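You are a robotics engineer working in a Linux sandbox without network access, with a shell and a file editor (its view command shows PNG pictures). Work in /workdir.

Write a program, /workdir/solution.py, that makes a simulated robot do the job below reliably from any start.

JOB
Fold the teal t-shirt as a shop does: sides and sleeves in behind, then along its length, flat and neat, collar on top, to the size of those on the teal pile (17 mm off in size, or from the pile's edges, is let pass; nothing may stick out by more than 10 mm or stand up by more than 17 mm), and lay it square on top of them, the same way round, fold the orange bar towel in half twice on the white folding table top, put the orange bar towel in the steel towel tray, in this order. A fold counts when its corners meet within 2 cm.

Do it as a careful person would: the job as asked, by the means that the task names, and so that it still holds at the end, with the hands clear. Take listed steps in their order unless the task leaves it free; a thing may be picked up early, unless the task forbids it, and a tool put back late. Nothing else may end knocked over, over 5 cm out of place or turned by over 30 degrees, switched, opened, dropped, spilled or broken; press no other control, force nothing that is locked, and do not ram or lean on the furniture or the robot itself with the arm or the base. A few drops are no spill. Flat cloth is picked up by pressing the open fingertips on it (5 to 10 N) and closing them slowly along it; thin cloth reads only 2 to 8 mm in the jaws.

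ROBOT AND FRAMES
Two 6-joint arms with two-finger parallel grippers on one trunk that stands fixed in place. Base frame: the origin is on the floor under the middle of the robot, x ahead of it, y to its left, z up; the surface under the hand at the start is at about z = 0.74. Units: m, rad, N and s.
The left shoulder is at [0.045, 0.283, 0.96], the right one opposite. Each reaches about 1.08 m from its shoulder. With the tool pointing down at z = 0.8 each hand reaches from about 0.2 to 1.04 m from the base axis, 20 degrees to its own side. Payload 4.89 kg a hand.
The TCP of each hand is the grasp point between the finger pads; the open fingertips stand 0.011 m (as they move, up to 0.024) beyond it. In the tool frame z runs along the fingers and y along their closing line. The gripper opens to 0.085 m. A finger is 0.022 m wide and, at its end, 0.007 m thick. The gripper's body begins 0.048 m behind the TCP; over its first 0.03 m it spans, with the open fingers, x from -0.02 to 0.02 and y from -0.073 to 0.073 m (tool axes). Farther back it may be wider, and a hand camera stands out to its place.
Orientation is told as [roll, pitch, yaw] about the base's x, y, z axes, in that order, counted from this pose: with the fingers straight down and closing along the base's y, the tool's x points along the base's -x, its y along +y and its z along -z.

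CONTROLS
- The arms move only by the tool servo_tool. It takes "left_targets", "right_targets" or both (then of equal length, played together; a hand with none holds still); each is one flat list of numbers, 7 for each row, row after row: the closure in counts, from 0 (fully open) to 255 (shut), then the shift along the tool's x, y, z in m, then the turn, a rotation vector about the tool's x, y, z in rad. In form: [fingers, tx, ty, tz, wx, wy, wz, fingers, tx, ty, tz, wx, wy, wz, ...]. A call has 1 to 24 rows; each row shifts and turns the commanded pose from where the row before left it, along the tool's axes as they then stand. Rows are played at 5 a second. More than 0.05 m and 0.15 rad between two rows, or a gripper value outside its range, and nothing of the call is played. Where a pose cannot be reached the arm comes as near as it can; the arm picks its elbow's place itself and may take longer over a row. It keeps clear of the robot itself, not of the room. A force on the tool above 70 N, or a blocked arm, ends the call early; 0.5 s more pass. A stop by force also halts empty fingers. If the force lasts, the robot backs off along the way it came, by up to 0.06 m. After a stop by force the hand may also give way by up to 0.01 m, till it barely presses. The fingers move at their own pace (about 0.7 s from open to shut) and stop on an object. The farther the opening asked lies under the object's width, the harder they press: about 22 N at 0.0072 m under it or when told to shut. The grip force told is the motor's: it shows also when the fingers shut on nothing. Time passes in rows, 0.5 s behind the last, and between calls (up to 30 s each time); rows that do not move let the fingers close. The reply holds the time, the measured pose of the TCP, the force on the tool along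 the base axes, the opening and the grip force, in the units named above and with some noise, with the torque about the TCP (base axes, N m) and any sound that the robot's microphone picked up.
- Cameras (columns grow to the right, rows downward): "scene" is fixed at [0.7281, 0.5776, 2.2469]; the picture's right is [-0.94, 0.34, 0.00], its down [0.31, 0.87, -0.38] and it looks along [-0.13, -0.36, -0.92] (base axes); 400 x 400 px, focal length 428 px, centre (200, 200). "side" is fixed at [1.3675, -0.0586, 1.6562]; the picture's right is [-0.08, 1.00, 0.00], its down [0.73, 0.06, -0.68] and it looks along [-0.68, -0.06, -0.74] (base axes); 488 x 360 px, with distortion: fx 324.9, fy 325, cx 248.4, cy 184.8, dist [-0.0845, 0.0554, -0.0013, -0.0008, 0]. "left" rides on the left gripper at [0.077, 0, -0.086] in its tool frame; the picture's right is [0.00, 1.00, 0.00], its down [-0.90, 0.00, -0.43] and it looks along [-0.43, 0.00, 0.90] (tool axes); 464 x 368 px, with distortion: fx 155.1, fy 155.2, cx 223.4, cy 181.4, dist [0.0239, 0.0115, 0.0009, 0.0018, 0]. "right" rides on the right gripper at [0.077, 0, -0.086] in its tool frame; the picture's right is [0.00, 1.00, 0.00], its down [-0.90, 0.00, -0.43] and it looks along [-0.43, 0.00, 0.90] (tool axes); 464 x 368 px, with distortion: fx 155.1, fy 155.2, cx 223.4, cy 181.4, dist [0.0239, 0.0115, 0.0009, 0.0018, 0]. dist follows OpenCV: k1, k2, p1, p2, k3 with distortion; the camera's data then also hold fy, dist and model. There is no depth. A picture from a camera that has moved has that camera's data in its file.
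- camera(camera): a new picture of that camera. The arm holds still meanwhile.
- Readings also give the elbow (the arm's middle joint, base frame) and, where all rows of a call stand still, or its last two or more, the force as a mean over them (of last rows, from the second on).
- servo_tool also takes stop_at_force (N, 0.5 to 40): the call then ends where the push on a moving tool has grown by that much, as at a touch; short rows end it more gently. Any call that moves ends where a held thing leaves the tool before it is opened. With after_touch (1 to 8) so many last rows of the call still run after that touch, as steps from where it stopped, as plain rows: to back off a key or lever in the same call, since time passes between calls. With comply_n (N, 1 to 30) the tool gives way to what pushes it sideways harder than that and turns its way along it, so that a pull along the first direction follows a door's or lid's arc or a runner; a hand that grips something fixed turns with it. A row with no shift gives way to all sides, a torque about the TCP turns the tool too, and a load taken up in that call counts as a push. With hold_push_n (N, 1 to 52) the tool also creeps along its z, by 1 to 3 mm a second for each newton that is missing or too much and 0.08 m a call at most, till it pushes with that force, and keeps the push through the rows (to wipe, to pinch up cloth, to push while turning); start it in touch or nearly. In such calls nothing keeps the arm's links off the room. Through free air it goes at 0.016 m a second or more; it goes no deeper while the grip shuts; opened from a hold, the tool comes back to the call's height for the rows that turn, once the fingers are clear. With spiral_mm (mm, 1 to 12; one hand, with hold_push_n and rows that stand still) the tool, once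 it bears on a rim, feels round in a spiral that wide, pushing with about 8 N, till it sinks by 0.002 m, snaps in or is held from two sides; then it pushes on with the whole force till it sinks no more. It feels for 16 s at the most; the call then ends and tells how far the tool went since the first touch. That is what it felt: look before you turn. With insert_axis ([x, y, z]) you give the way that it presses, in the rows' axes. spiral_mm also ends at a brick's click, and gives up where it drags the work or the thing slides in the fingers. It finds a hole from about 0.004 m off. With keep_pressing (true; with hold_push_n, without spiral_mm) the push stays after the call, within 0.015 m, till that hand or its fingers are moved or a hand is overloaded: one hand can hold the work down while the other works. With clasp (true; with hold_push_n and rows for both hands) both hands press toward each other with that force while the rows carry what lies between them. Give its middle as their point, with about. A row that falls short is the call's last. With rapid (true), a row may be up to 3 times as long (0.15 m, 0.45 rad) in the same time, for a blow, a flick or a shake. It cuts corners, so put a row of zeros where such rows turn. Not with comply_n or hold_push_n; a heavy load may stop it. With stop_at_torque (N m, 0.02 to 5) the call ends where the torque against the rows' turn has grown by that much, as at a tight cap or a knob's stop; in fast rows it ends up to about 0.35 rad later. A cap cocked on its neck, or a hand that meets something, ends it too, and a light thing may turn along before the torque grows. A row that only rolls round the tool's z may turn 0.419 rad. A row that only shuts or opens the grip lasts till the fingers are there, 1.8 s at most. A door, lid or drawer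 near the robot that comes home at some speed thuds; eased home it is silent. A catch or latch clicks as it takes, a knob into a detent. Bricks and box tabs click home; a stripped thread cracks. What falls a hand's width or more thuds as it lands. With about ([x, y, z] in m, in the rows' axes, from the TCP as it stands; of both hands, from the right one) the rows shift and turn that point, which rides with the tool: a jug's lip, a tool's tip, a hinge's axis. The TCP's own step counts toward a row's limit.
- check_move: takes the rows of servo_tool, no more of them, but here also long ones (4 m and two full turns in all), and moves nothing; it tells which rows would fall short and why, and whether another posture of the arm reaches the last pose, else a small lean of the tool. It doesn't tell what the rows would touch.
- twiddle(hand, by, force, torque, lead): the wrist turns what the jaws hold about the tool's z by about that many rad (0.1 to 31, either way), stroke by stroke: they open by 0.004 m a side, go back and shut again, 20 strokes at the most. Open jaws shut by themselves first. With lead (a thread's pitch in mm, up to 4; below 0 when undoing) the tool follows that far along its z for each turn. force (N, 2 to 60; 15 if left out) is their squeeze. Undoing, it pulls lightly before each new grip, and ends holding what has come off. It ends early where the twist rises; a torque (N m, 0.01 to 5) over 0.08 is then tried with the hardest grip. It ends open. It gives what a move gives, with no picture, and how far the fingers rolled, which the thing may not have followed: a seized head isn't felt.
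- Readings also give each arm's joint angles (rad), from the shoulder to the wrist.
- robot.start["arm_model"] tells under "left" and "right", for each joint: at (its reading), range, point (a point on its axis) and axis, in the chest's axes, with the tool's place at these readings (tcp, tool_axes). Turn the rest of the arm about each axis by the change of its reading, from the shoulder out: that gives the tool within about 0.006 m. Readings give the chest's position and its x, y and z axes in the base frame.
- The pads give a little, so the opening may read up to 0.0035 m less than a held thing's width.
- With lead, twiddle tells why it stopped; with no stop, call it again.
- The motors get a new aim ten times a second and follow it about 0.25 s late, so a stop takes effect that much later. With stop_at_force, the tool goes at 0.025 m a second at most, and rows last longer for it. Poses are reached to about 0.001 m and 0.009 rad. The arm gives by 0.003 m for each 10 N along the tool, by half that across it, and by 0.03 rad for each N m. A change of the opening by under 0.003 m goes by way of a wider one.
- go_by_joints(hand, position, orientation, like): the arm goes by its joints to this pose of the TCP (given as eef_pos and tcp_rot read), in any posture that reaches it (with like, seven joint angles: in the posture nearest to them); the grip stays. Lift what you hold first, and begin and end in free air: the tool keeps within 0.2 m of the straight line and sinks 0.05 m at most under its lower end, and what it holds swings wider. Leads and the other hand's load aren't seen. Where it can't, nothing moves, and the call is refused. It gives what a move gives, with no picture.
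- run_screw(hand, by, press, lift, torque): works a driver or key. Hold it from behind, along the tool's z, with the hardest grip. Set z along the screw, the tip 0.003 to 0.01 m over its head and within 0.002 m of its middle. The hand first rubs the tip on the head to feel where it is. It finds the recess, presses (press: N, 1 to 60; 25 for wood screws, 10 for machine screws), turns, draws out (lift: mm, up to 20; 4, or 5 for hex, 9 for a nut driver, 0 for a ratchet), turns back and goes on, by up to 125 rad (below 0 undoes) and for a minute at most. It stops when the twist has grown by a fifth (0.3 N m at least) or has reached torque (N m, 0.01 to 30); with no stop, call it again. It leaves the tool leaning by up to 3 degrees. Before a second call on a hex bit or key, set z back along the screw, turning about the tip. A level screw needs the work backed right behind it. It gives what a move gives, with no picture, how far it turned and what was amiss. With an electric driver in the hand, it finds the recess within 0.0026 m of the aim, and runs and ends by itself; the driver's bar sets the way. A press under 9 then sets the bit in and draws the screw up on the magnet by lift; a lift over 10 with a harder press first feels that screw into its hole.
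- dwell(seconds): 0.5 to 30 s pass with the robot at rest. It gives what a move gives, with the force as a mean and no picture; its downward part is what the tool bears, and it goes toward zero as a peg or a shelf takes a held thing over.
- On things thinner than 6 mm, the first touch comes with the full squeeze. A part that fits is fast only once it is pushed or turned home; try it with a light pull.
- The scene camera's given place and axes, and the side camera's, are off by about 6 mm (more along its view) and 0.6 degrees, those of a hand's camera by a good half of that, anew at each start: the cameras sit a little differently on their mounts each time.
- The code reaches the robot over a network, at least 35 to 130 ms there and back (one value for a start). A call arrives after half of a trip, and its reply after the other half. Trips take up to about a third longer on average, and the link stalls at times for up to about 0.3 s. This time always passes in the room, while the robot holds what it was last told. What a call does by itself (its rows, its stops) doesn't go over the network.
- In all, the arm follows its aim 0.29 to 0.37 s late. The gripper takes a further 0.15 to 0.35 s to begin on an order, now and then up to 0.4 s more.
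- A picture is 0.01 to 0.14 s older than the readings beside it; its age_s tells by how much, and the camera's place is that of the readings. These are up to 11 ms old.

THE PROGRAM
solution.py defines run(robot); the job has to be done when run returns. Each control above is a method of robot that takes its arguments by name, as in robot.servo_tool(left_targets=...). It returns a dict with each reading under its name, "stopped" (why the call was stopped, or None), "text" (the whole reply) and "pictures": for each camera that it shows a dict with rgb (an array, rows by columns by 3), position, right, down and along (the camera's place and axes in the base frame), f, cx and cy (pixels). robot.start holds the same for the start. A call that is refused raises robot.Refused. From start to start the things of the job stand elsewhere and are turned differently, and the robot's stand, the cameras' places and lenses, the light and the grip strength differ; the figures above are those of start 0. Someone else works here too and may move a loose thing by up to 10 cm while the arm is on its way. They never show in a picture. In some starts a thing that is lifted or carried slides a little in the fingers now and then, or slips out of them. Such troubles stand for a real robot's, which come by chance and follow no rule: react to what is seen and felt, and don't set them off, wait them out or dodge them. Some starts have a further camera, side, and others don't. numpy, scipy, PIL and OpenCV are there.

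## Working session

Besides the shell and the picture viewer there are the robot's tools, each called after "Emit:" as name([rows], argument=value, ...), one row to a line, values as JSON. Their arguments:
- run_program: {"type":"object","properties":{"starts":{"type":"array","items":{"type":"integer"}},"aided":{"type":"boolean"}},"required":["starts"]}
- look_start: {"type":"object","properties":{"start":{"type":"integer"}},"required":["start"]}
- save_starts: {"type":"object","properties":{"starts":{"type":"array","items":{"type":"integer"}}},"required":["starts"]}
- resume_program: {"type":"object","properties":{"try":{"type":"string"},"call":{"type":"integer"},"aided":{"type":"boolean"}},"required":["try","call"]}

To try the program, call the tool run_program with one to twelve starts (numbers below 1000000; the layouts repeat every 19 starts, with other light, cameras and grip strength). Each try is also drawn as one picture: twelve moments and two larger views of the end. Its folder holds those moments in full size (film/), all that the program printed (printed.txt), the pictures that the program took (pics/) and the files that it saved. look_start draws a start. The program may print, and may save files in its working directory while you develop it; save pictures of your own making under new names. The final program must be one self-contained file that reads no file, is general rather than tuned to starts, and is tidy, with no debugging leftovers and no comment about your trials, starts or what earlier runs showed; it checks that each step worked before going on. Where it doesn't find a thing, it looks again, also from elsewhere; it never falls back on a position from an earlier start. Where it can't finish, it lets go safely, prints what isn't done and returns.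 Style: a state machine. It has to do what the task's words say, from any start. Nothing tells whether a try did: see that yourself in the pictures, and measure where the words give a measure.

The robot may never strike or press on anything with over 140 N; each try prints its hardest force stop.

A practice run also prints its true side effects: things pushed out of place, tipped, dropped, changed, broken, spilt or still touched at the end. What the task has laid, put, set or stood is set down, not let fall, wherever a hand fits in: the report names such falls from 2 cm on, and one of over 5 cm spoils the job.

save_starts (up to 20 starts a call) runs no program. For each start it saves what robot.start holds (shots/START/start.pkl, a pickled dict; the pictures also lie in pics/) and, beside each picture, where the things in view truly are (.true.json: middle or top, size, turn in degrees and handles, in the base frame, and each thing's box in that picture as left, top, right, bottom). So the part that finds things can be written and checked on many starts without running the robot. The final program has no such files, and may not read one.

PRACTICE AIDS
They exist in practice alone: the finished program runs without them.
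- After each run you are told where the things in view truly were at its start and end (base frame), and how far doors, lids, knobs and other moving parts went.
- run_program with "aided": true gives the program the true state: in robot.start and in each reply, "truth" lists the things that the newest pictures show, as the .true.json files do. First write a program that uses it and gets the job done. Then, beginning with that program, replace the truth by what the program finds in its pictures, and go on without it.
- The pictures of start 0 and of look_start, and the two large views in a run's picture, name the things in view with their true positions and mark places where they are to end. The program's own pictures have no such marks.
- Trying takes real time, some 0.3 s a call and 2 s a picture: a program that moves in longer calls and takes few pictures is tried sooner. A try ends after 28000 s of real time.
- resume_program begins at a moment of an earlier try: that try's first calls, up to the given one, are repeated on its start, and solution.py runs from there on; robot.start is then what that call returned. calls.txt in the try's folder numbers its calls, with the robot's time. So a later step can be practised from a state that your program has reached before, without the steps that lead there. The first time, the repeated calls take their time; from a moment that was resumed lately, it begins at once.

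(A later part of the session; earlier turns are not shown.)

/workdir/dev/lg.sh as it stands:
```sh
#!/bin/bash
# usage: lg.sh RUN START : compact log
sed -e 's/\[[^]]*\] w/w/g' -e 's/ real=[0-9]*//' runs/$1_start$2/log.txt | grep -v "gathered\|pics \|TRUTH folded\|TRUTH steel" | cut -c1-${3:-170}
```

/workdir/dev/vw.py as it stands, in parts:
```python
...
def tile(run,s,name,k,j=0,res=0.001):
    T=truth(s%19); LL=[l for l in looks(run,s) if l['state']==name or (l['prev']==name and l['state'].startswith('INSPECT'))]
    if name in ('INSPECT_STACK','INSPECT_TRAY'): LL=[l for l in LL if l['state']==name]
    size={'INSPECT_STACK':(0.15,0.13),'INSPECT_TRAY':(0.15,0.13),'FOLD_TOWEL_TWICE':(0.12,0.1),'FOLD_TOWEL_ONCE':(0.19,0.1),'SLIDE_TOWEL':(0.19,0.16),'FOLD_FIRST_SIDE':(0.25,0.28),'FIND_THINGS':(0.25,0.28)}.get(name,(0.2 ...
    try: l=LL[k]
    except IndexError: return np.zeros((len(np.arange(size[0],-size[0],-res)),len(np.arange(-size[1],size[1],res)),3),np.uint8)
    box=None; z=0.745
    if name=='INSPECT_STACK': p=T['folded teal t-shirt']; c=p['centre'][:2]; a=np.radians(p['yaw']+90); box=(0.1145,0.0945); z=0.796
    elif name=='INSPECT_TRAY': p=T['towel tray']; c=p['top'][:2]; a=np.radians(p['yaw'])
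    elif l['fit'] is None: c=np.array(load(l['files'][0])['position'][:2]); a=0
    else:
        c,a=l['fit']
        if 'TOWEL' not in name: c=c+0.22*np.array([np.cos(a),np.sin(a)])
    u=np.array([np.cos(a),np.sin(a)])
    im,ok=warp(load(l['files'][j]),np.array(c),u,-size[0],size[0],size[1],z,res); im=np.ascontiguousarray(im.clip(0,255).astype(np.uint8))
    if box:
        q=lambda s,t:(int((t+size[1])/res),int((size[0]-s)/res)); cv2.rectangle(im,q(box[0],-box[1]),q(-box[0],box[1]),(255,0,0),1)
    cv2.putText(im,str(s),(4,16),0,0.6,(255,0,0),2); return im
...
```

View /workdir/dev/o.png

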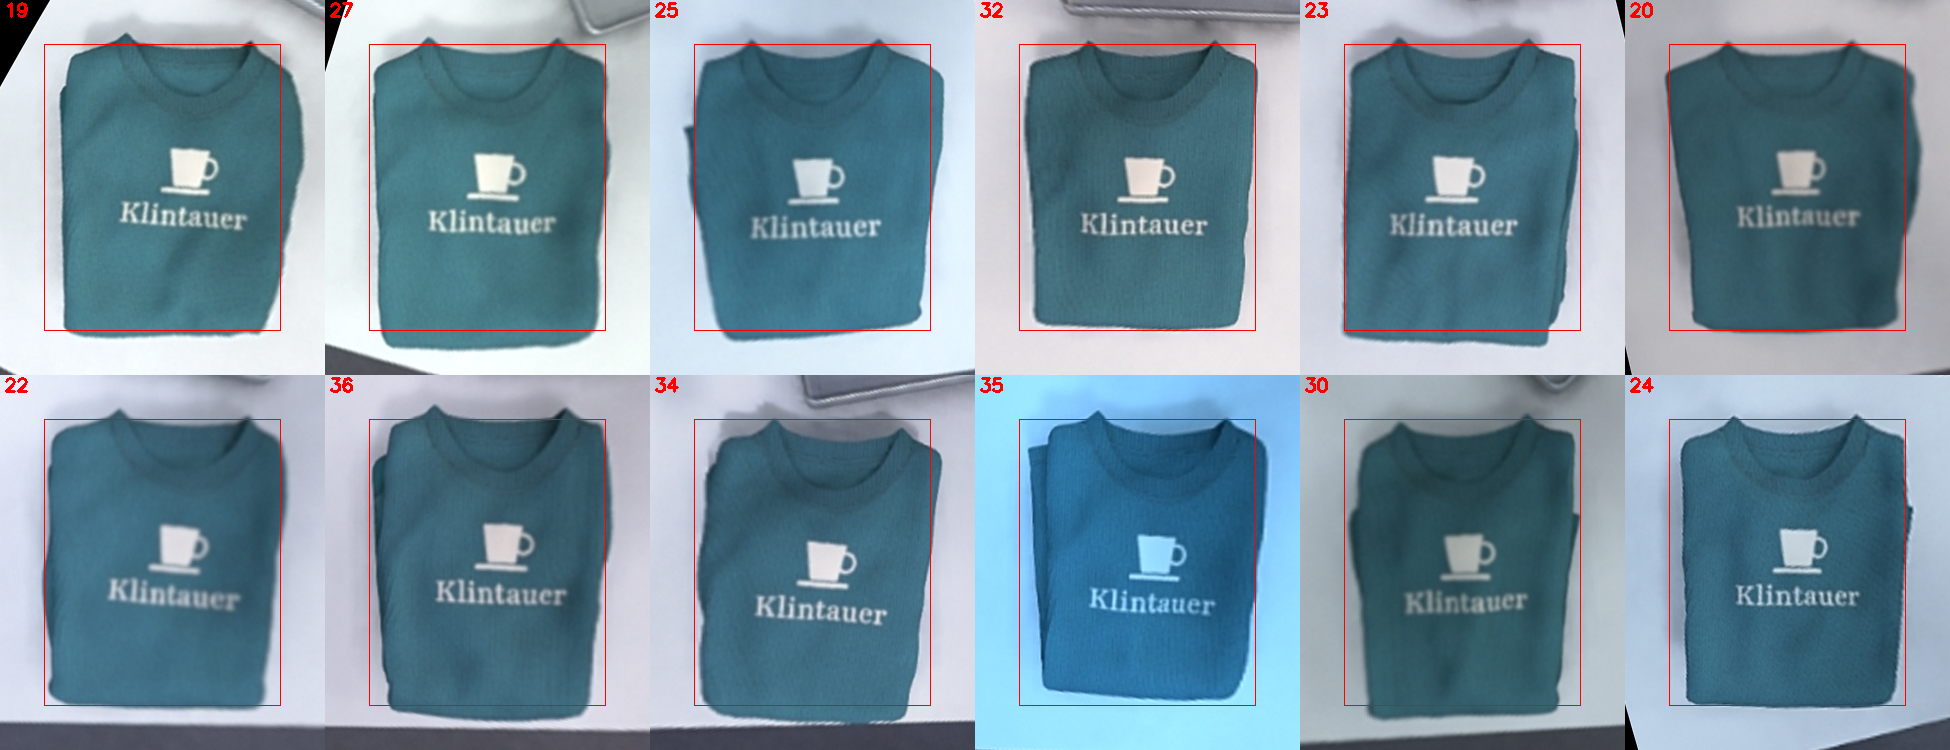

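View /workdir/runs/014_start34/film.png

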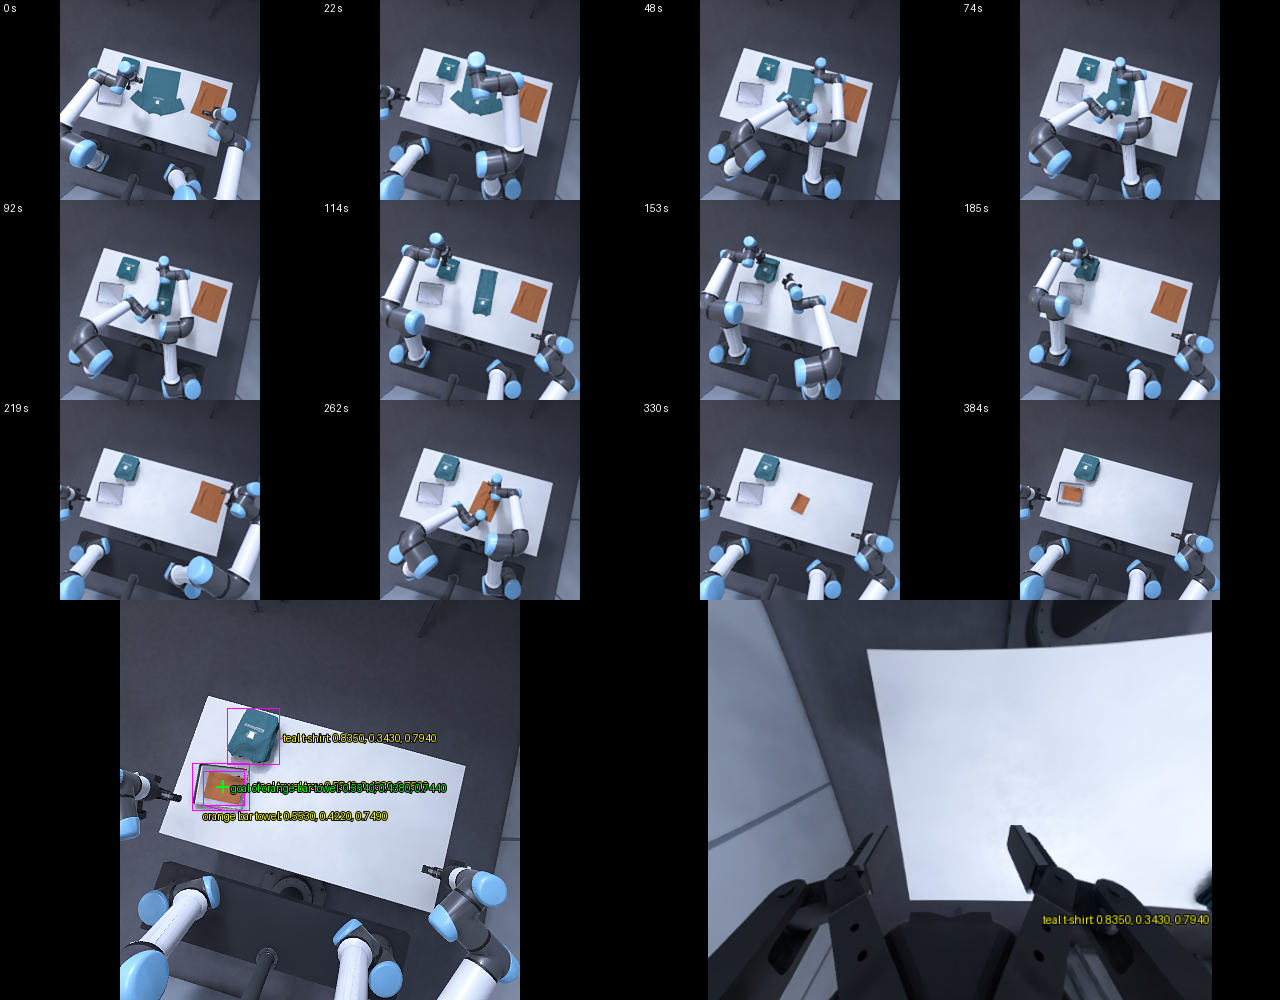

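```bash
cd /workdir && python dev/vw.py 014 "[19,27,25,32,23,20,22,36,34,35,30,24]" FOLD_TOWEL_TWICE:-1:0:0.0007,INSPECT_TRAY:-1:0:0.0009 6; for s in 25 34 30; do echo == $s; dev/lg.sh 014 $s | sed -n '/FOLD_TOWEL_ONCE/,$p'; done
```

```text
== 25
FOLD_TOWEL_ONCE t=247.3
   shut t=267.4  | l w2.4 f16 Fz3.9 | r w2.7 f4 Fz5.2
   rebite t=269.3  | r w2.6 f22 Fz-0.5
   carried t=273.2  | l w2.4 f16 Fz0.7 | r w2.6 f22 Fz0.8
INSPECT_TOWEL t=276.1
   fit [ 0.6305 -0.0408] -3.7 err 0.0012 0.0038 extent [-0.174 -0.065] [0.172 0.066]
FOLD_TOWEL_TWICE t=288.1
   shut t=303.4  | l w4.0 f21 Fz3.7
   carried t=304.5  | l w4.0 f20 Fz-1.2
   shut t=308.6  | r w4.3 f22 Fz-0.1
   carried t=312.6  | l w4.0 f20 Fz-0.1 | r w4.3 f22 Fz1.0
INSPECT_TOWEL t=315.7
   fit [ 0.5775 -0.0353] -3.7 err 0.0013 0.0039 extent [-0.088 -0.067] [0.088 0.067]
LIFT_TOWEL t=326.7
   tray [0.436 0.504] -73.0
   shut t=350.4  | l w7.3 f14 Fz7.5
   rebite t=354.1  | l w11.3 f22 Fz-0.6
   rebite t=356.4  | l w11.3 f20 Fz0.1
   shut t=367.7  | l w12.0 f21 Fz3.1
   rebite t=370.3  | l w12.0 f19 Fz1.0
   rebite t=372.8  | l w12.0 f19 Fz1.2
   shut t=384.7  | l w4.8 f22 Fz5.2
   carried t=387.1  | l w4.4 f22 Fz-1.2
LAY_TOWEL t=387.1
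   carried t=390.4  | l w4.2 f22 Fz0.2
   carried t=394.8  | l w4.2 f22 Fz-0.5
INSPECT_TRAY t=397.7
   tray [0.436 0.503] -73.0
END {'folds': "the towel's corners do not meet"} t=418.4
== 34
FOLD_TOWEL_ONCE t=247.6
   shut t=268.0  | l w3.0 f6 Fz5.8 | r w2.4 f27 Fz5.0
   rebite t=270.2  | l w2.2 f27 Fz1.7
   carried t=273.5  | l w2.2 f27 Fz0.1 | r w2.4 f27 Fz-0.9
INSPECT_TOWEL t=276.6
   fit [ 0.6347 -0.0435] -7.4 err 0.0016 0.0037 extent [-0.173 -0.065] [0.17  0.065]
FOLD_TOWEL_TWICE t=288.6
   shut t=303.8  | l w3.7 f27 Fz5.8
   carried t=304.9  | l w3.7 f27 Fz-0.3
   shut t=308.1  | r w4.6 f27 Fz1.0
   carried t=312.1  | l w3.7 f27 Fz-0.7 | r w4.3 f27 Fz0.3
INSPECT_TOWEL t=315.4
   fit [ 0.5869 -0.0374] -10.5 err 0.0016 0.0068 extent [-0.087 -0.067] [0.093 0.067]
LIFT_TOWEL t=326.2
   tray [0.551 0.436] -82.0
   shut t=350.4  | l w5.7 f19 Fz5.2
   carried t=352.9  | l w5.5 f18 Fz-1.3
LAY_TOWEL t=352.9
   carried t=355.8  | l w5.5 f18 Fz0.5
   carried t=360.1  | l w5.5 f18 Fz-0.7
INSPECT_TRAY t=363.1
   tray [0.552 0.437] -82.0
END {'tray': "the towel lies over the tray's rim"} t=384.1
== 30
FOLD_TOWEL_ONCE t=254.7
   shut t=274.8  | l w6.7 f4 Fz7.3 | r w2.2 f31 Fz6.2
   rebite t=281.4  | l w2.6 f4 Fz0.3
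   rebite t=282.9  | l w2.4 f31 Fz-0.1
   carried t=286.8  | l w2.4 f31 Fz-1.6 | r w2.2 f31 Fz-0.3
INSPECT_TOWEL t=290.5
   fit [ 0.6396 -0.0394] -9.5 err 0.0010 0.0056 extent [-0.176 -0.066] [0.173 0.067]
FOLD_TOWEL_TWICE t=302.3
   shut t=319.5  | l w2.3 f31 Fz4.0
   carried t=320.5  | l w2.3 f31 Fz0.1
   shut t=323.2  | r w2.4 f31 Fz0.5
   TROUBLE the second hand does not hold both layers t=323.2  | l w2.3 f31 Fz-0.1 | r w2.4 f31 Fz0.5
RECOVER t=323.2
FIND_THINGS t=330.0
INSPECT_TOWEL t=338.7
   fit [ 0.6552 -0.0336] -11.6 err 0.0053 0.0295 extent [-0.174 -0.071] [0.148 0.069]
FOLD_TOWEL_TWICE t=349.7
   shut t=369.4  | l w4.3 f6 Fz5.3
   rebite t=371.4  | l w3.3 f31 Fz0.4
   carried t=372.5  | l w3.3 f30 Fz-0.1
   shut t=376.0  | r w4.6 f19 Fz0.5
   carried t=380.0  | l w3.3 f31 Fz-0.2 | r w4.6 f19 Fz0.3
INSPECT_TOWEL t=383.3
   fit [ 0.5852 -0.014 ] -9.5 err 0.0051 0.0220 extent [-0.088 -0.07 ] [0.107 0.078]
LIFT_TOWEL t=393.9
   tray [0.498 0.36 ] 42.0
   shut t=421.3  | l w7.3 f7 Fz4.8
   rebite t=428.0  | l w3.4 f9 Fz1.1
   rebite t=429.4  | l w3.0 f31 Fz-0.2
   carried t=431.9  | l w3.0 f30 Fz-0.2
LAY_TOWEL t=431.9
   carried t=435.9  | l w3.0 f31 Fz0.4
   carried t=440.2  | l w3.0 f30 Fz-0.3
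INSPECT_TRAY t=443.4
   tray [0.498 0.36 ] 42.0
END {'folds': "the towel's corners do not meet"} t=463.3
```

View /workdir/dev/o.png

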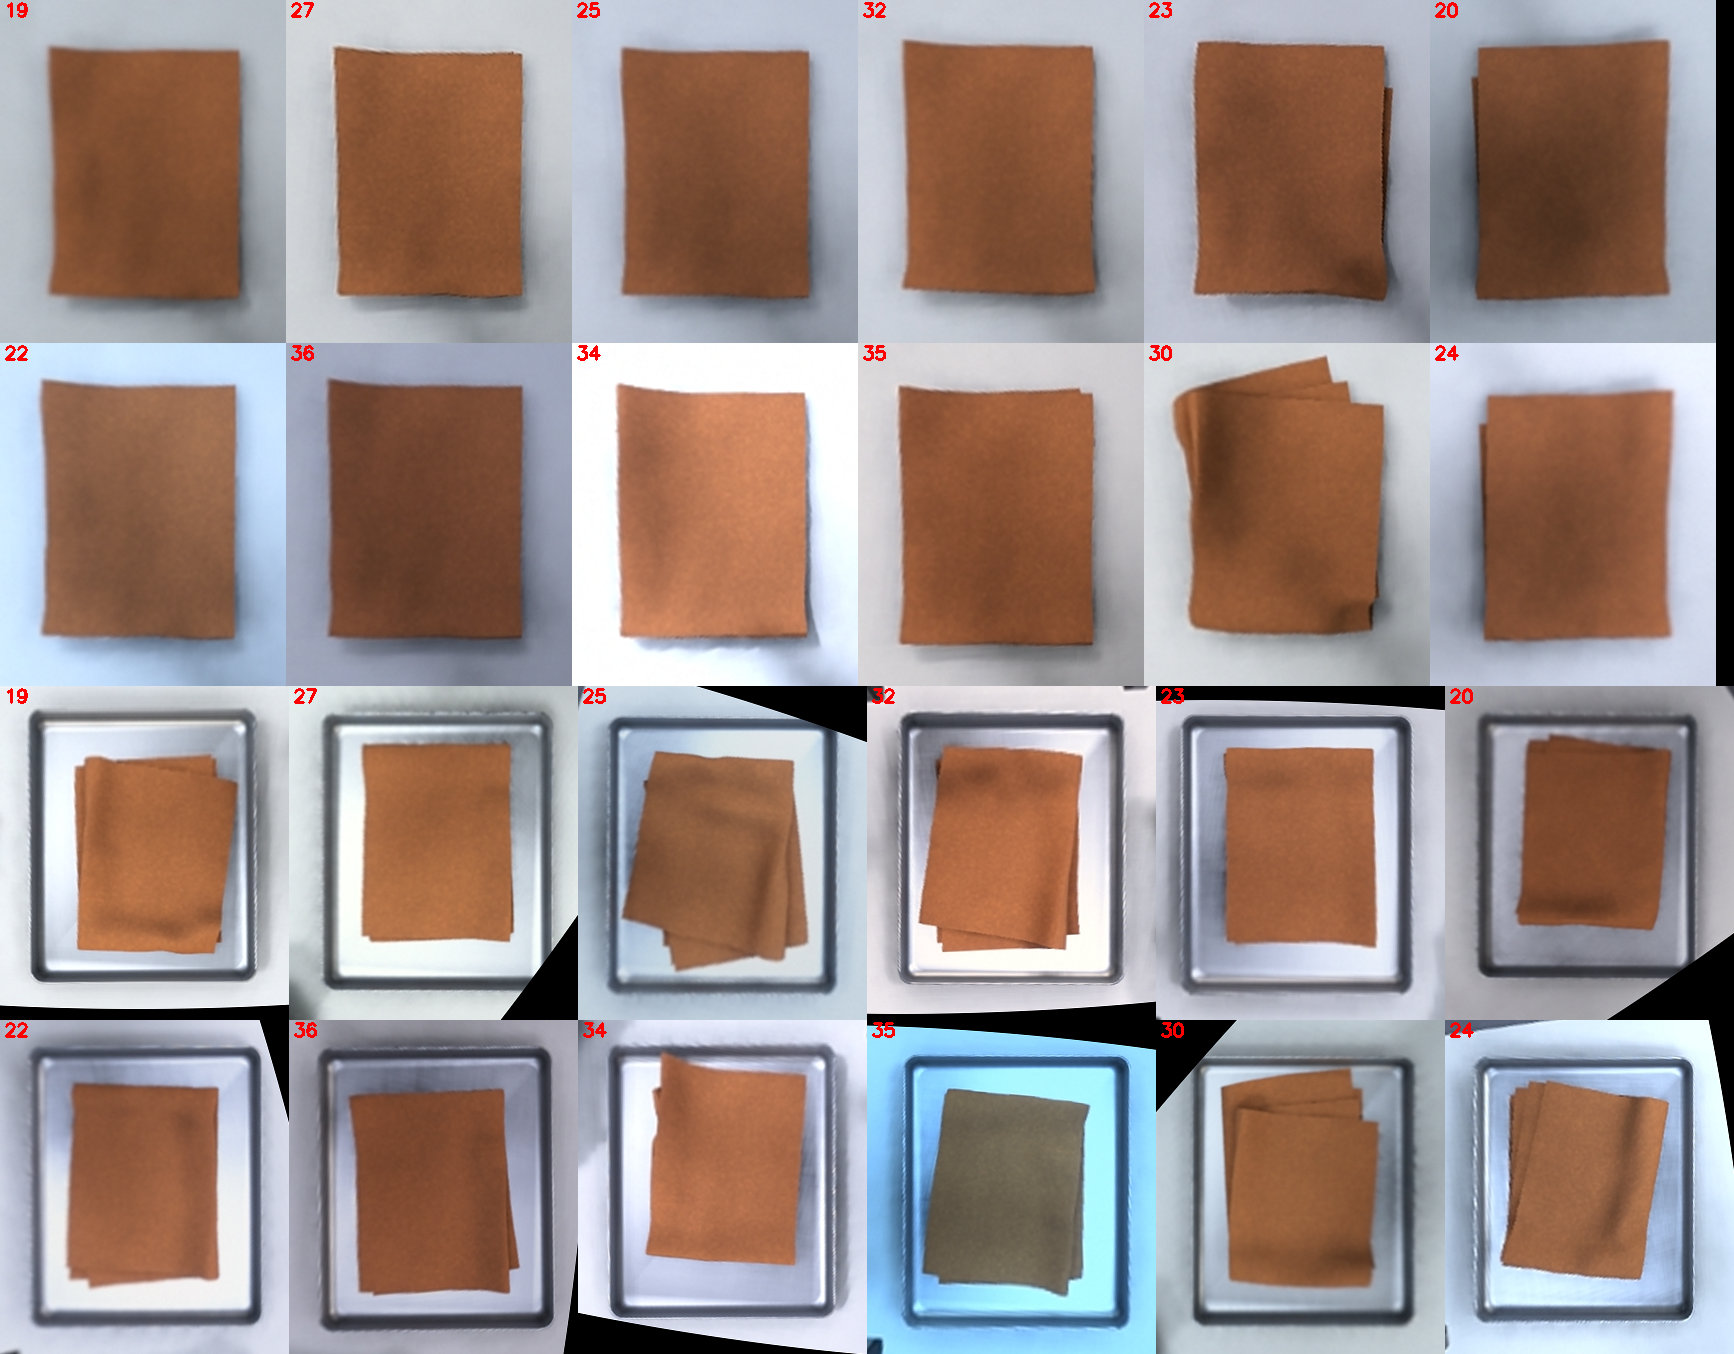

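```bash
cd /workdir && for s in 19 27 25 32 23 20 22 36 34 35 30 24; do echo "$s: $(dev/lg.sh 014 $s | sed -n '/LIFT_TOWEL/,/INSPECT_TRAY/p' | grep -E 'shut|rebite|carried' | sed -e 's/t=[0-9.]*//' -e 's/Fz.*//' -e 's/  */ /g' -e 's/| [lr]//' | tr '\n' ';')"; done; cat dev/tag.py; ls runs | tr '\n' ' '
```

```text
19:  shut  w6.8 f13 ; rebite  w6.2 f32 ; carried  w3.4 f42 ; carried  w3.4 f42 ; carried  w3.4 f42 ;
27:  shut  w6.8 f20 ; carried  w5.3 f16 ; carried  w5.3 f16 ; carried  w5.3 f16 ;
25:  shut  w7.3 f14 ; rebite  w11.3 f22 ; rebite  w11.3 f20 ; shut  w12.0 f21 ; rebite  w12.0 f19 ; rebite  w12.0 f19 ; shut  w4.8 f22 ; carried  w4.4 f22 ; carried  w4.2 f22 ; carried  w4.2 f22 ;
32:  shut  w6.9 f34 ; carried  w3.7 f44 ; carried  w3.7 f44 ; carried  w3.7 f44 ;
23:  shut  w7.1 f7 ; rebite  w4.3 f32 ; carried  w4.0 f32 ; carried  w4.0 f31 ; carried  w4.0 f32 ;
20:  shut  w7.8 f6 ; rebite  w3.9 f7 ; rebite  w3.3 f25 ; carried  w3.3 f24 ; carried  w3.3 f25 ; carried  w3.3 f24 ;
22:  shut  w5.7 f12 ; rebite  w3.3 f26 ; carried  w3.3 f26 ; carried  w3.3 f27 ; carried  w3.3 f28 ;
36:  shut  w4.8 f27 ; carried  w4.3 f26 ; carried  w4.3 f25 ; carried  w4.3 f25 ;
34:  shut  w5.7 f19 ; carried  w5.5 f18 ; carried  w5.5 f18 ; carried  w5.5 f18 ;
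35:  shut  w6.4 f34 ; carried  w4.4 f25 ; carried  w3.8 f41 ; carried  w3.8 f42 ;
30:  shut  w7.3 f7 ; rebite  w3.4 f9 ; rebite  w3.0 f31 ; carried  w3.0 f30 ; carried  w3.0 f31 ; carried  w3.0 f30 ;
24:  shut  w11.7 f20 ; rebite  w10.3 f20 ; rebite  w10.0 f21 ; shut  w10.0 f21 ; rebite  w7.0 f22 ; carried  w4.5 f22 ; carried  w4.5 f22 ; carried  w4.0 f22 ; carried  w4.0 f21 ;
"""tag.py RUN starts tag k n cols scale [flip]: montage of the n pictures from the k-th logged tag"""
import sys,glob,subprocess,cv2,numpy as np
run=sys.argv[1]; S=eval(sys.argv[2]); tag=sys.argv[3]; ks=eval(sys.argv[4]); n=int(sys.argv[5]); cols=int(sys.argv[6]); sc=float(sys.argv[7]); crop=eval(sys.argv[8]) if len(sys.argv)>8 else None
ims=[]
for s in S:
    F=[f for f in sorted(glob.glob(f'runs/{run}_start{s}/pics/*.png')) if '/000_' not in f]
    L=[int(l.split()[-1]) for l in open(f'runs/{run}_start{s}/log.txt') if l.strip().startswith(tag)]
    for k in ks:
        for j in range(n):
            im=cv2.imread(F[L[k]+j]) if k<len(L) else np.zeros((368,464,3),np.uint8)
            if crop: im=im[crop[0]:crop[1],crop[2]:crop[3]]
            if tag=='profile': im=im[::-1,::-1]
            im=cv2.resize(im,None,fx=sc,fy=sc,interpolation=cv2.INTER_CUBIC); cv2.putText(im,f'{s}:{k}.{j}',(4,16),0,0.6,(0,0,255),2); ims.append(im)
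while len(ims)%cols: ims.append(ims[0]*0)
cv2.imwrite('dev/o.png',np.vstack([np.hstack(ims[i:i+cols]) for i in range(0,len(ims),cols)]))
002_start0 003_start0 003_start1 003_start6 005_start0 005_start1 005_start10 005_start12 005_start13 005_start14 005_start2 005_start4 005_start6 005_start7 005_start8 005_start9 006_start0 006_start1 006_start10 006_start12 006_start13 006_start14 006_start2 006_start4 006_start6 006_start7 006_start8 006_start9 007_start0 007_start1 007_start10 007_start12 007_start13 007_start14 007_start2 007_start4 007_start6 007_start7 007_start8 007_start9 008_start0 008_start1 008_start10 008_start12 008_start13 008_start14 008_start2 008_start4 008_start6 008_start7 008_start8 008_start9 009_start190 009_start191 009_start192 009_start193 009_start194 009_start195 009_start196 009_start197 009_start198 009_start199 009_start200 009_start201 010_start0 010_start10 010_start13 010_start14 010_start16 010_start18 010_start2 010_start3 010_start5 010_start6 010_start7 010_start9 011_start0 011_start1 011_start10 011_start14 011_start16 011_start17 011_start2 011_start3 011_start4 011_start5 011_start6 011_start7 012_start16 014_start19 014_start20 014_start22 014_start23 014_start24 014_start25 014_start27 014_start30 014_start32 014_start34 014_start35 014_start36 
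```

```bash
cd /workdir && python dev/tag.py 014 "[19,27,25,32,23,20,22,36,34,35,30,24]" traypics "[0]" 1 4 1.0 2>&1 | tail -3
```

```text
(no output)
```

View /workdir/dev/o.png

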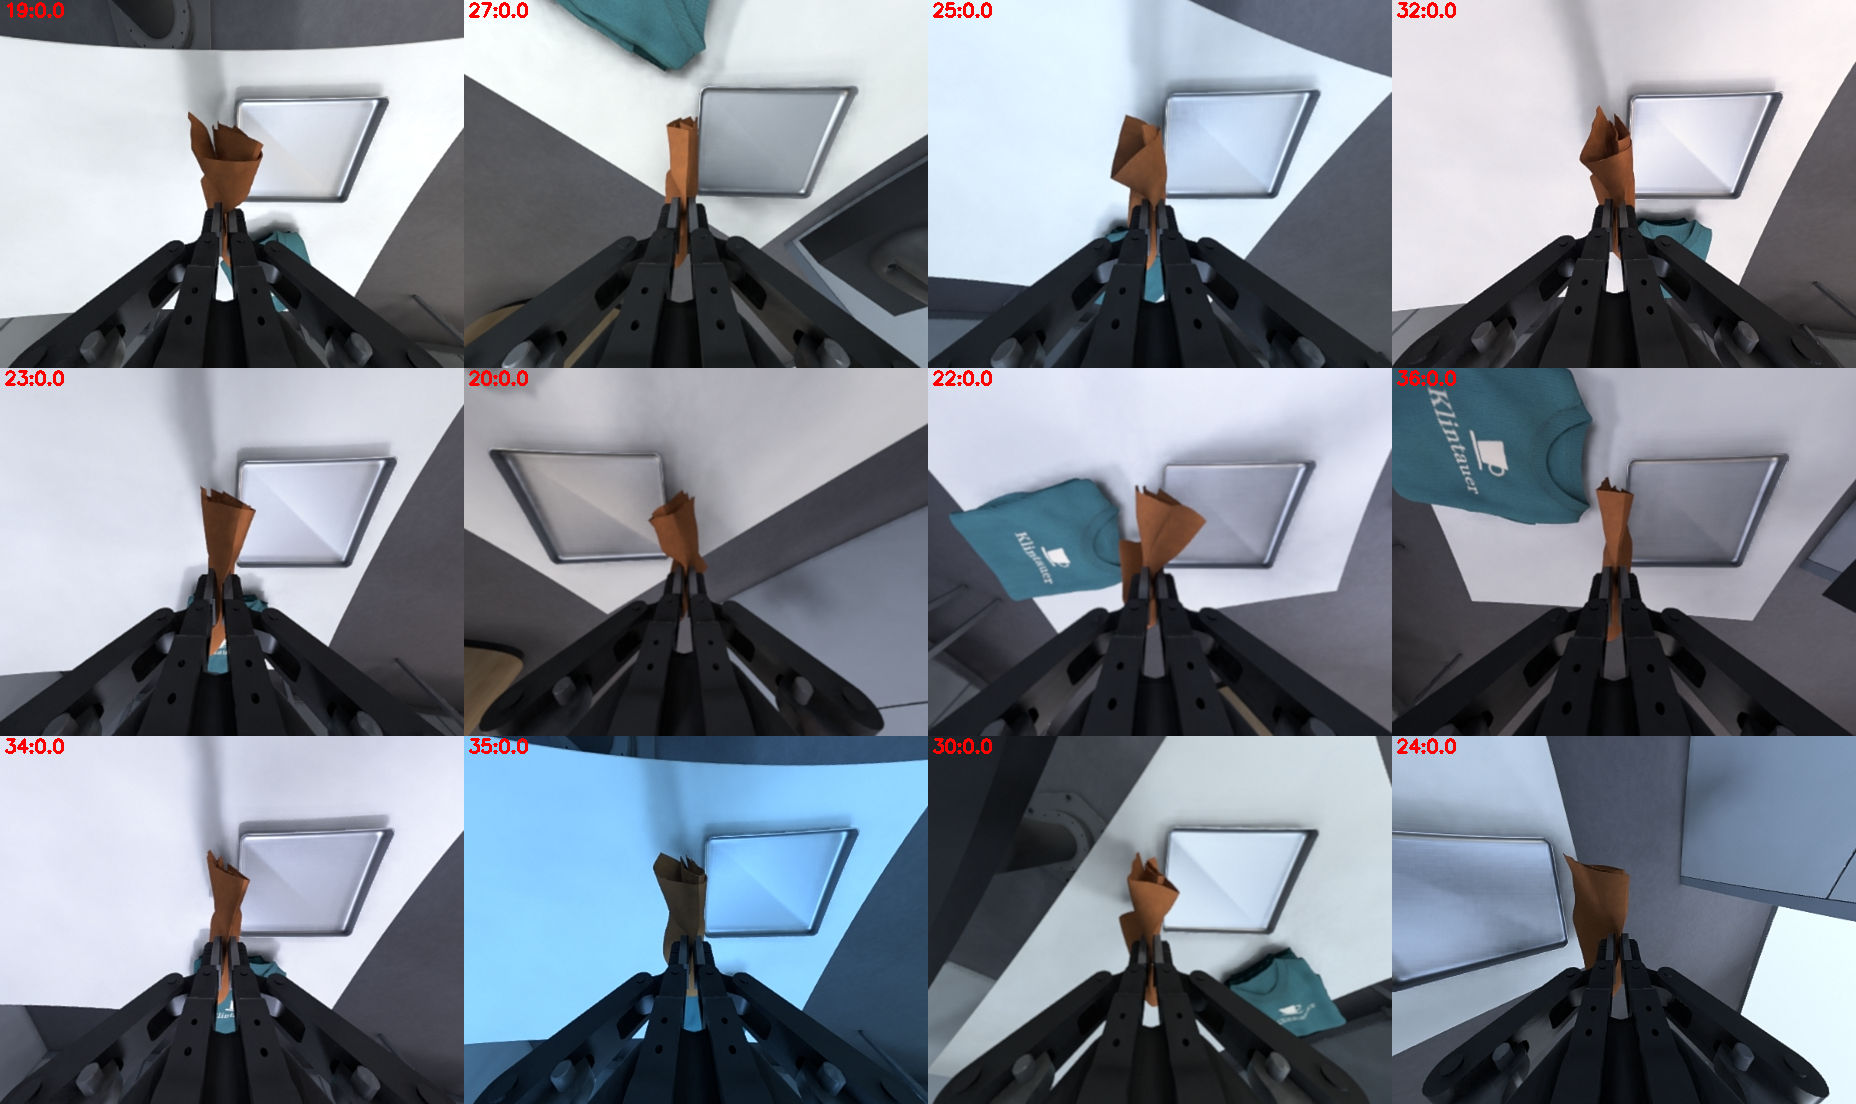

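```bash
cd /workdir && for s in 0 10 13 14 16 18 2 3 5 6 7 9; do echo "$s: $(dev/lg.sh 010 $s | sed -n '/_TOWEL t\|TRAY/,$p' | tail -12 | grep -E 'shut|rebite|carried|^[A-Z]' | sed -e 's/t=[0-9.]*//' -e 's/Fz.*//' -e 's/  */ /g' -e 's/| [lr]//' | tr '\n' ';')"; done; sed -e "s/'INSPECT_STACK','INSPECT_TRAY'/'INSPECT_STACK','CHECK_TRAY'/; s/INSPECT_TRAY/CHECK_TRAY/g" dev/vw.py > dev/vw_old.py; python dev/vw_old.py 010 "[0,10,13,14,16,18,2,3,5,6,7,9]" CHECK_TRAY:-1:0:0.0009 6; head -12 runs/014_start19/calls.txt; tail -32 runs/014_start19/calls.txt | cut -c1-120
```

```text
0: 
10: 
13:  carried  w3.7 f21 ;INSPECT_TOWEL ;PUT_TOWEL_IN_TRAY ; shut  w12.9 f19 ; carried  w12.4 f18 ; carried  w12.0 f17 ; carried  w12.0 f17 ;CHECK_TRAY ;
14: PUT_TOWEL_IN_TRAY ; shut  w2.7 f21 ; shut  w2.9 f20 ; shut  w3.5 f19 ; carried  w3.0 f19 ; carried  w3.0 f19 ; carried  w3.0 f17 ;CHECK_TRAY ;
16:  carried  w2.8 f45 ;INSPECT_TOWEL ;PUT_TOWEL_IN_TRAY ; shut  w4.0 f44 ; carried  w3.6 f45 ; carried  w3.6 f45 ; carried  w3.6 f45 ;CHECK_TRAY ;
18:  carried  w3.5 f32 ;INSPECT_TOWEL ;PUT_TOWEL_IN_TRAY ; shut  w5.4 f22 ; carried  w4.8 f20 ; carried  w4.8 f20 ; carried  w4.8 f20 ;CHECK_TRAY ;
2:  carried  w3.2 f41 ;INSPECT_TOWEL ;PUT_TOWEL_IN_TRAY ; shut  w6.2 f28 ; carried  w4.0 f41 ; carried  w4.0 f40 ; carried  w4.0 f40 ;CHECK_TRAY ;
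3: 
5: INSPECT_TOWEL ;PUT_TOWEL_IN_TRAY ; shut  w2.9 f40 ; shut  w3.1 f40 ; carried  w2.8 f40 ; carried  w3.3 f40 ; carried  w2.8 f40 ;CHECK_TRAY ;
6: 
7:  carried  w3.9 f23 ;INSPECT_TOWEL ;PUT_TOWEL_IN_TRAY ; shut  w12.3 f20 ; carried  w12.3 f20 ; carried  w2.4 f8 ; carried  w2.4 f8 ;CHECK_TRAY ;
9: INSPECT_TOWEL ;PUT_TOWEL_IN_TRAY ; shut  w4.9 f24 ; carried  w4.2 f24 ; carried  w4.2 f23 ; carried  w4.2 f24 ;CHECK_TRAY ;
1 3.1 s servo_tool
2 3.2 s camera
3 3.3 s camera
4 5.5 s servo_tool
5 5.6 s camera
6 5.6 s camera
7 8.9 s servo_tool
8 17.0 s servo_tool
9 17.0 s camera
10 22.9 s servo_tool
11 22.9 s camera
12 28.1 s servo_tool
126 318.6 s servo_tool
127 322.1 s servo_tool
128 323.6 s servo_tool
129 323.6 s camera
130 329.3 s servo_tool
131 329.4 s camera
132 333.4 s servo_tool
133 336.7 s servo_tool
134 336.7 s camera
135 342.2 s servo_tool
136 342.3 s camera
137 347.8 s servo_tool
138 347.9 s camera
139 349.2 s servo_tool
140 351.9 s servo_tool
141 357.6 s servo_tool
142 360.4 s servo_tool
143 363.0 s servo_tool
144 365.9 s servo_tool
145 365.9 s camera
146 370.1 s servo_tool
147 371.6 s servo_tool
148 373.2 s servo_tool
149 376.5 s servo_tool
150 376.6 s camera
151 382.1 s servo_tool
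152 382.2 s camera
153 384.7 s servo_tool
154 384.7 s camera
155 390.5 s servo_tool
156 390.6 s camera
157 394.1 s servo_tool
```

View /workdir/dev/o.png

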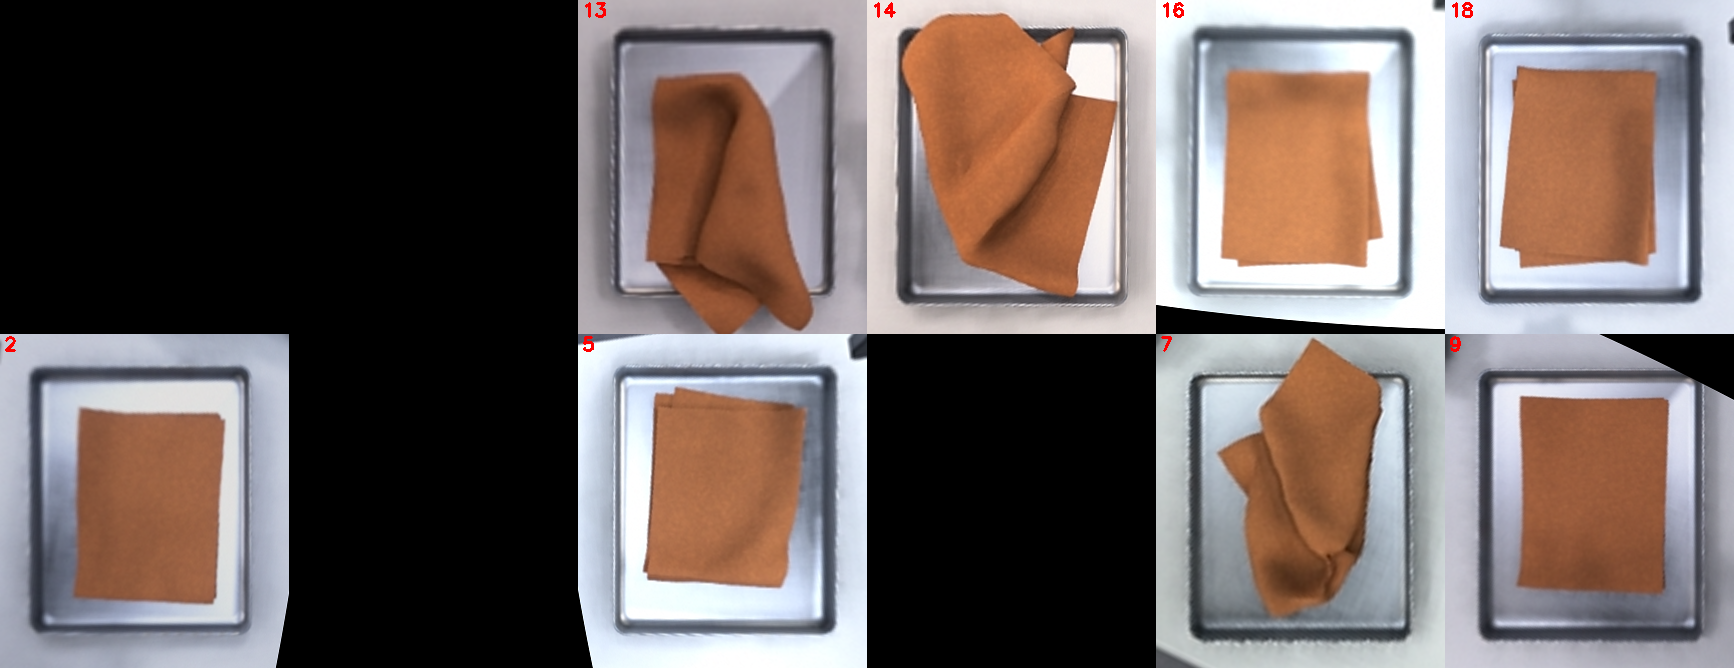

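```bash
cd /workdir && cat dev/build.py dev/dryall.sh dev/dry.py && sed -n 1,200p dev/mock.py && for s in 19 27 25 32 23 20 22 36 34 35 30 24; do echo "$s: $(dev/lg.sh 014 $s | sed -n '/FOLD_TOWEL_TWICE/,/INSPECT_TOWEL/p' | grep -E 'shut|rebite|carried' | sed -e 's/t=[0-9.]*//' -e 's/Fz[-0-9.]*//g' -e 's/  */ /g'  | tr '\n' ';')"; done
```

```text
import sys,pickle
# usage: build.py exp.py "{start:variant,...}"
V=eval(sys.argv[2])
K={pickle.load(open(f'shots/{s}/start.pkl','rb'))['left_eef_pos'][0]:v for s,v in V.items()}
assert len(K)==len(V)
open('solution.py','w').write(''.join(open(f).read() for f in ['dev/motion.py','dev/vision.py','dev/job.py','dev/log.py',sys.argv[1]])+'\n\nVARIANTS = %r\n'%K)
print(list(V))
#!/bin/bash
# dry-runs solution.py for two lists of starts in parallel
for k in 0 1; do (d=/tmp/dry$k; mkdir -p $d; cd $d; ln -sfn /workdir/dev dev; ln -sfn /workdir/shots shots; cp /workdir/solution.py .; OMP_NUM_THREADS=1 OPENBLAS_NUM_THREADS=1 python dev/dry.py "($1)[$k::2]" > out.txt 2>&1) & done; wait; cat /tmp/dry0/out.txt /tmp/dry1/out.txt
"""dry run with drawn cameras and scripted cloth"""
import sys; sys.path.insert(0,'dev')
import mock; from mock import *
G=runpy.run_path('solution.py'); G=G['run'].__globals__
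P=G['Place']; ss=G['shirt_shape']; bs=G['box_shape']; F,D=G['FLAT_SIDE'],G['FOLDED_SIDE']
class Mock(mock.Mock):
    def __init__(s,n):
        super().__init__(n); T=s.T
        C=np.array(T['teal t-shirt']['corners'])[:,:2]; hem=C[2:].mean(0)
        s.shirt=P(hem,M.heading(C[:2].mean(0)-hem)); s.shape=ss(F,F); s.z=0.742
        o=T['folded teal t-shirt']; s.pile=P(o['centre'][:2],np.radians(o['yaw']+90))
        o=T['towel tray']; s.tray=P(o['top'][:2],np.radians(o['yaw']))
        s.towel=P(T['orange bar towel']['centre'][:2],0.1); s.tsize=G['TOWEL_SIZE'].copy()
        s.sg=-np.sign(s.shirt.across@(s.pile.origin-hem))
    def hook(s,name,job):
        if name=='FOLD_FIRST_SIDE': s.shirt=P(s.shirt.point(0,0.03*s.sg),s.shirt.angle); s.shape=ss(*[D,F][::int(s.sg)])
        if name=='FOLD_SECOND_SIDE': s.shape=ss(D,D)
        if name=='LIFT_STRIP': s.shirt=P((5,5),0)
        if name=='LAY_SHIRT': s.shirt=s.pile; s.shape=G['PILE_SHAPE']*1.04; s.z=0.795
        if name=='SLIDE_TOWEL': s.towel=P(job.look_at,0.15)
        if name=='FOLD_TOWEL_ONCE': s.towel=P(job.look_at,0.15); s.tsize[1]/=2
        if name=='FOLD_TOWEL_TWICE': s.towel=P(job.look_at,0.15); s.tsize[0]/=2
        if name=='LIFT_TOWEL': s.towel=P((5,5),0)
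        if name=='LAY_TOWEL': s.towel=s.tray
    def camera(s,camera):
        r=s.reply(); p=dict(s.start['pictures'][camera]); R=s.R[camera]
        p.update(position=s.p[camera]+R@(0.077,0,-0.086),right=R[:,1],down=R@(-0.903,0,-0.43),along=R@(-0.43,0,0.903),dist=None)
        im=np.full((368,464,3),205,np.uint8)
        def px(poly,z):
            u,v=G['project'](p,np.column_stack([poly,np.full(len(poly),z)])); return [np.round(np.clip(np.stack([u,v],1),-3000,3000)*16).astype(np.int32)]
        def dense(poly): return np.vstack([np.linspace(a,b,12) for a,b in zip(poly,np.roll(poly,-1,0))])
        def fill(poly,z,c):
            if np.linalg.norm(poly.mean(0)-p['position'][:2])<2.2*(p['position'][2]-z): cv2.fillPoly(im,px(dense(poly),z),c,cv2.LINE_AA,4)
        fill(s.tray.to_base(bs(G['TRAY_RIM']+0.01)),0.755,(60,60,65)); fill(s.tray.to_base(bs(G['TRAY_RIM']-0.01)),0.755,(170,170,180))
        fill(s.pile.to_base(G['PILE_SHAPE']),0.772,(35,95,110)); fill(s.shirt.to_base(s.shape),s.z,(50,115,130)); fill(s.towel.to_base(bs(s.tsize)),0.743,(190,110,60))
        p['rgb']=im; r['pictures'][camera]=p; s.t+=0.3
        return r
    def reply(s):
        r=super().reply()
        for h in M.HANDS: r[h+'_grip_force']=22; r[h+'_grip_width']=max(0.0048,0.085*(1-s.g[h]/255))
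        return r
if __name__=='__main__':
  for n in eval(sys.argv[1]):
    m=Mock(n); t=time.process_time(); G['run'](m); print('START',n,'calls',m.calls,'sim %.0f cpu %.0f'%(m.t,time.process_time()-t))
"""kinematic mock: flat drawing of things, no cloth physics; checks rows and code paths"""
import sys,pickle,json,runpy,time; sys.path.insert(0,'dev')
import numpy as np, cv2
from scipy.spatial.transform import Rotation as Rot
import motion as M
class Refused(Exception): pass
class Mock:
    Refused=Refused
    def __init__(s,n):
        s.start=pickle.load(open(f'shots/{n}/start.pkl','rb'))
        from tmpl import truth
        s.T=truth(n); s.start['truth']=list(s.T.values()); s.t=0
        s.p={h:np.array(s.start[h+'_eef_pos']) for h in M.HANDS}; s.R={h:M.TOOL_DOWN.copy() for h in M.HANDS}; s.g={h:0 for h in M.HANDS}; s.calls=0
    def reply(s):
        r=dict(time=s.t,stopped=None,text='',pictures={},truth=[])
        for h in M.HANDS:
            r[h+'_eef_pos']=s.p[h].tolist(); r[h+'_tcp_rot']=Rot.from_matrix(s.R[h]@M.TOOL_DOWN).as_euler('xyz').tolist()
            r[h+'_grip_width']=max(0.005,0.085*(1-s.g[h]/255)); r[h+'_grip_force']=0; r[h+'_wrist_force']=[0,0,0]
        return r
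    def servo_tool(s,left_targets=None,right_targets=None,**o):
        rows={h:np.reshape(v,(-1,7)) for h,v in zip(M.HANDS,(left_targets,right_targets)) if v is not None}
        n=len(next(iter(rows.values()))); assert 1<=n<=24 and all(len(v)==n for v in rows.values())
        for i in range(n):
            for h,v in rows.items():
                r=v[i]
                if np.linalg.norm(r[1:4])>0.05 or np.linalg.norm(r[4:])>0.15: raise Refused(f'row {i} {r}')
                s.p[h]=s.p[h]+s.R[h]@r[1:4]; s.R[h]=s.R[h]@Rot.from_rotvec(r[4:]).as_matrix(); s.g[h]=r[0]
            P={h:M.posture(h,(s.p[h]+M.TIP*s.R[h][:,2])[None],s.R[h][None]) for h in M.HANDS}
            g=M.gaps(P['left'][0],P['right'][0]).min()
            if g<0.033 or min(P[h][1][0] for h in M.HANDS)<0.006: print('MOCK tight',g,[P[h][1] for h in M.HANDS])
        s.t+=0.2*n+0.5; s.calls+=1
        return s.reply()
    def dwell(s,seconds): s.t+=seconds; return s.reply()
    def camera(s,camera):
        r=s.reply(); r['pictures'][camera]=s.start['pictures'].get(camera); return r
19:  shut | l w3.5 f42 ; carried | l w3.5 f42 ; shut | r w4.1 f42 ; carried | l w3.5 f41 | r w4.1 f42 ;
27:  shut | l w5.2 f6 ; rebite | l w3.5 f27 ; carried | l w3.5 f27 ; shut | r w4.0 f27 ; carried | l w3.5 f27 | r w4.0 f27 ;
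25:  shut | l w4.0 f21 ; carried | l w4.0 f20 ; shut | r w4.3 f22 ; carried | l w4.0 f20 | r w4.3 f22 ;
32:  shut | l w3.3 f44 ; carried | l w3.3 f44 ; shut | r w4.2 f44 ; carried | l w3.3 f44 | r w4.1 f44 ;
23:  shut | l w3.7 f31 ; carried | l w3.7 f31 ; shut | r w4.7 f32 ; carried | l w3.7 f32 | r w4.7 f32 ;
20:  shut | r w3.3 f25 ; carried | r w3.3 f25 ; shut | l w4.5 f25 ; carried | r w3.3 f25 | l w4.5 f25 ;
22:  shut | l w6.1 f4 ; rebite | l w3.9 f27 ; carried | l w3.9 f26 ; shut | r w4.3 f27 ; carried | l w3.9 f26 | r w4.3 f27 ;
36:  shut | l w3.6 f41 ; carried | l w3.6 f41 ; shut | r w4.4 f41 ; carried | l w3.6 f41 | r w4.4 f41 ;
34:  shut | l w3.7 f27 ; carried | l w3.7 f27 ; shut | r w4.6 f27 ; carried | l w3.7 f27 | r w4.3 f27 ;
35:  shut | l w3.2 f42 ; carried | l w3.2 f42 ; shut | r w3.7 f42 ; carried | l w3.2 f42 | r w3.7 f42 ;
30:  shut | l w2.3 f31 ; carried | l w2.3 f31 ; shut | r w2.4 f31 ; shut | l w4.3 f6 ; rebite | l w3.3 f31 ; carried | l w3.3 f30 ; shut | r w4.6 f19 ; carried | l w3.3 f31 | r w4.6 f19 ;
24:  shut | r w6.2 f5 ; rebite | r w4.9 f22 ; carried | r w4.9 f22 ; shut | l w6.5 f10 ; rebite | l w6.5 f11 ; rebite | l w6.2 f11 ; carried | r w4.9 f22 | l w6.2 f11 ;
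```

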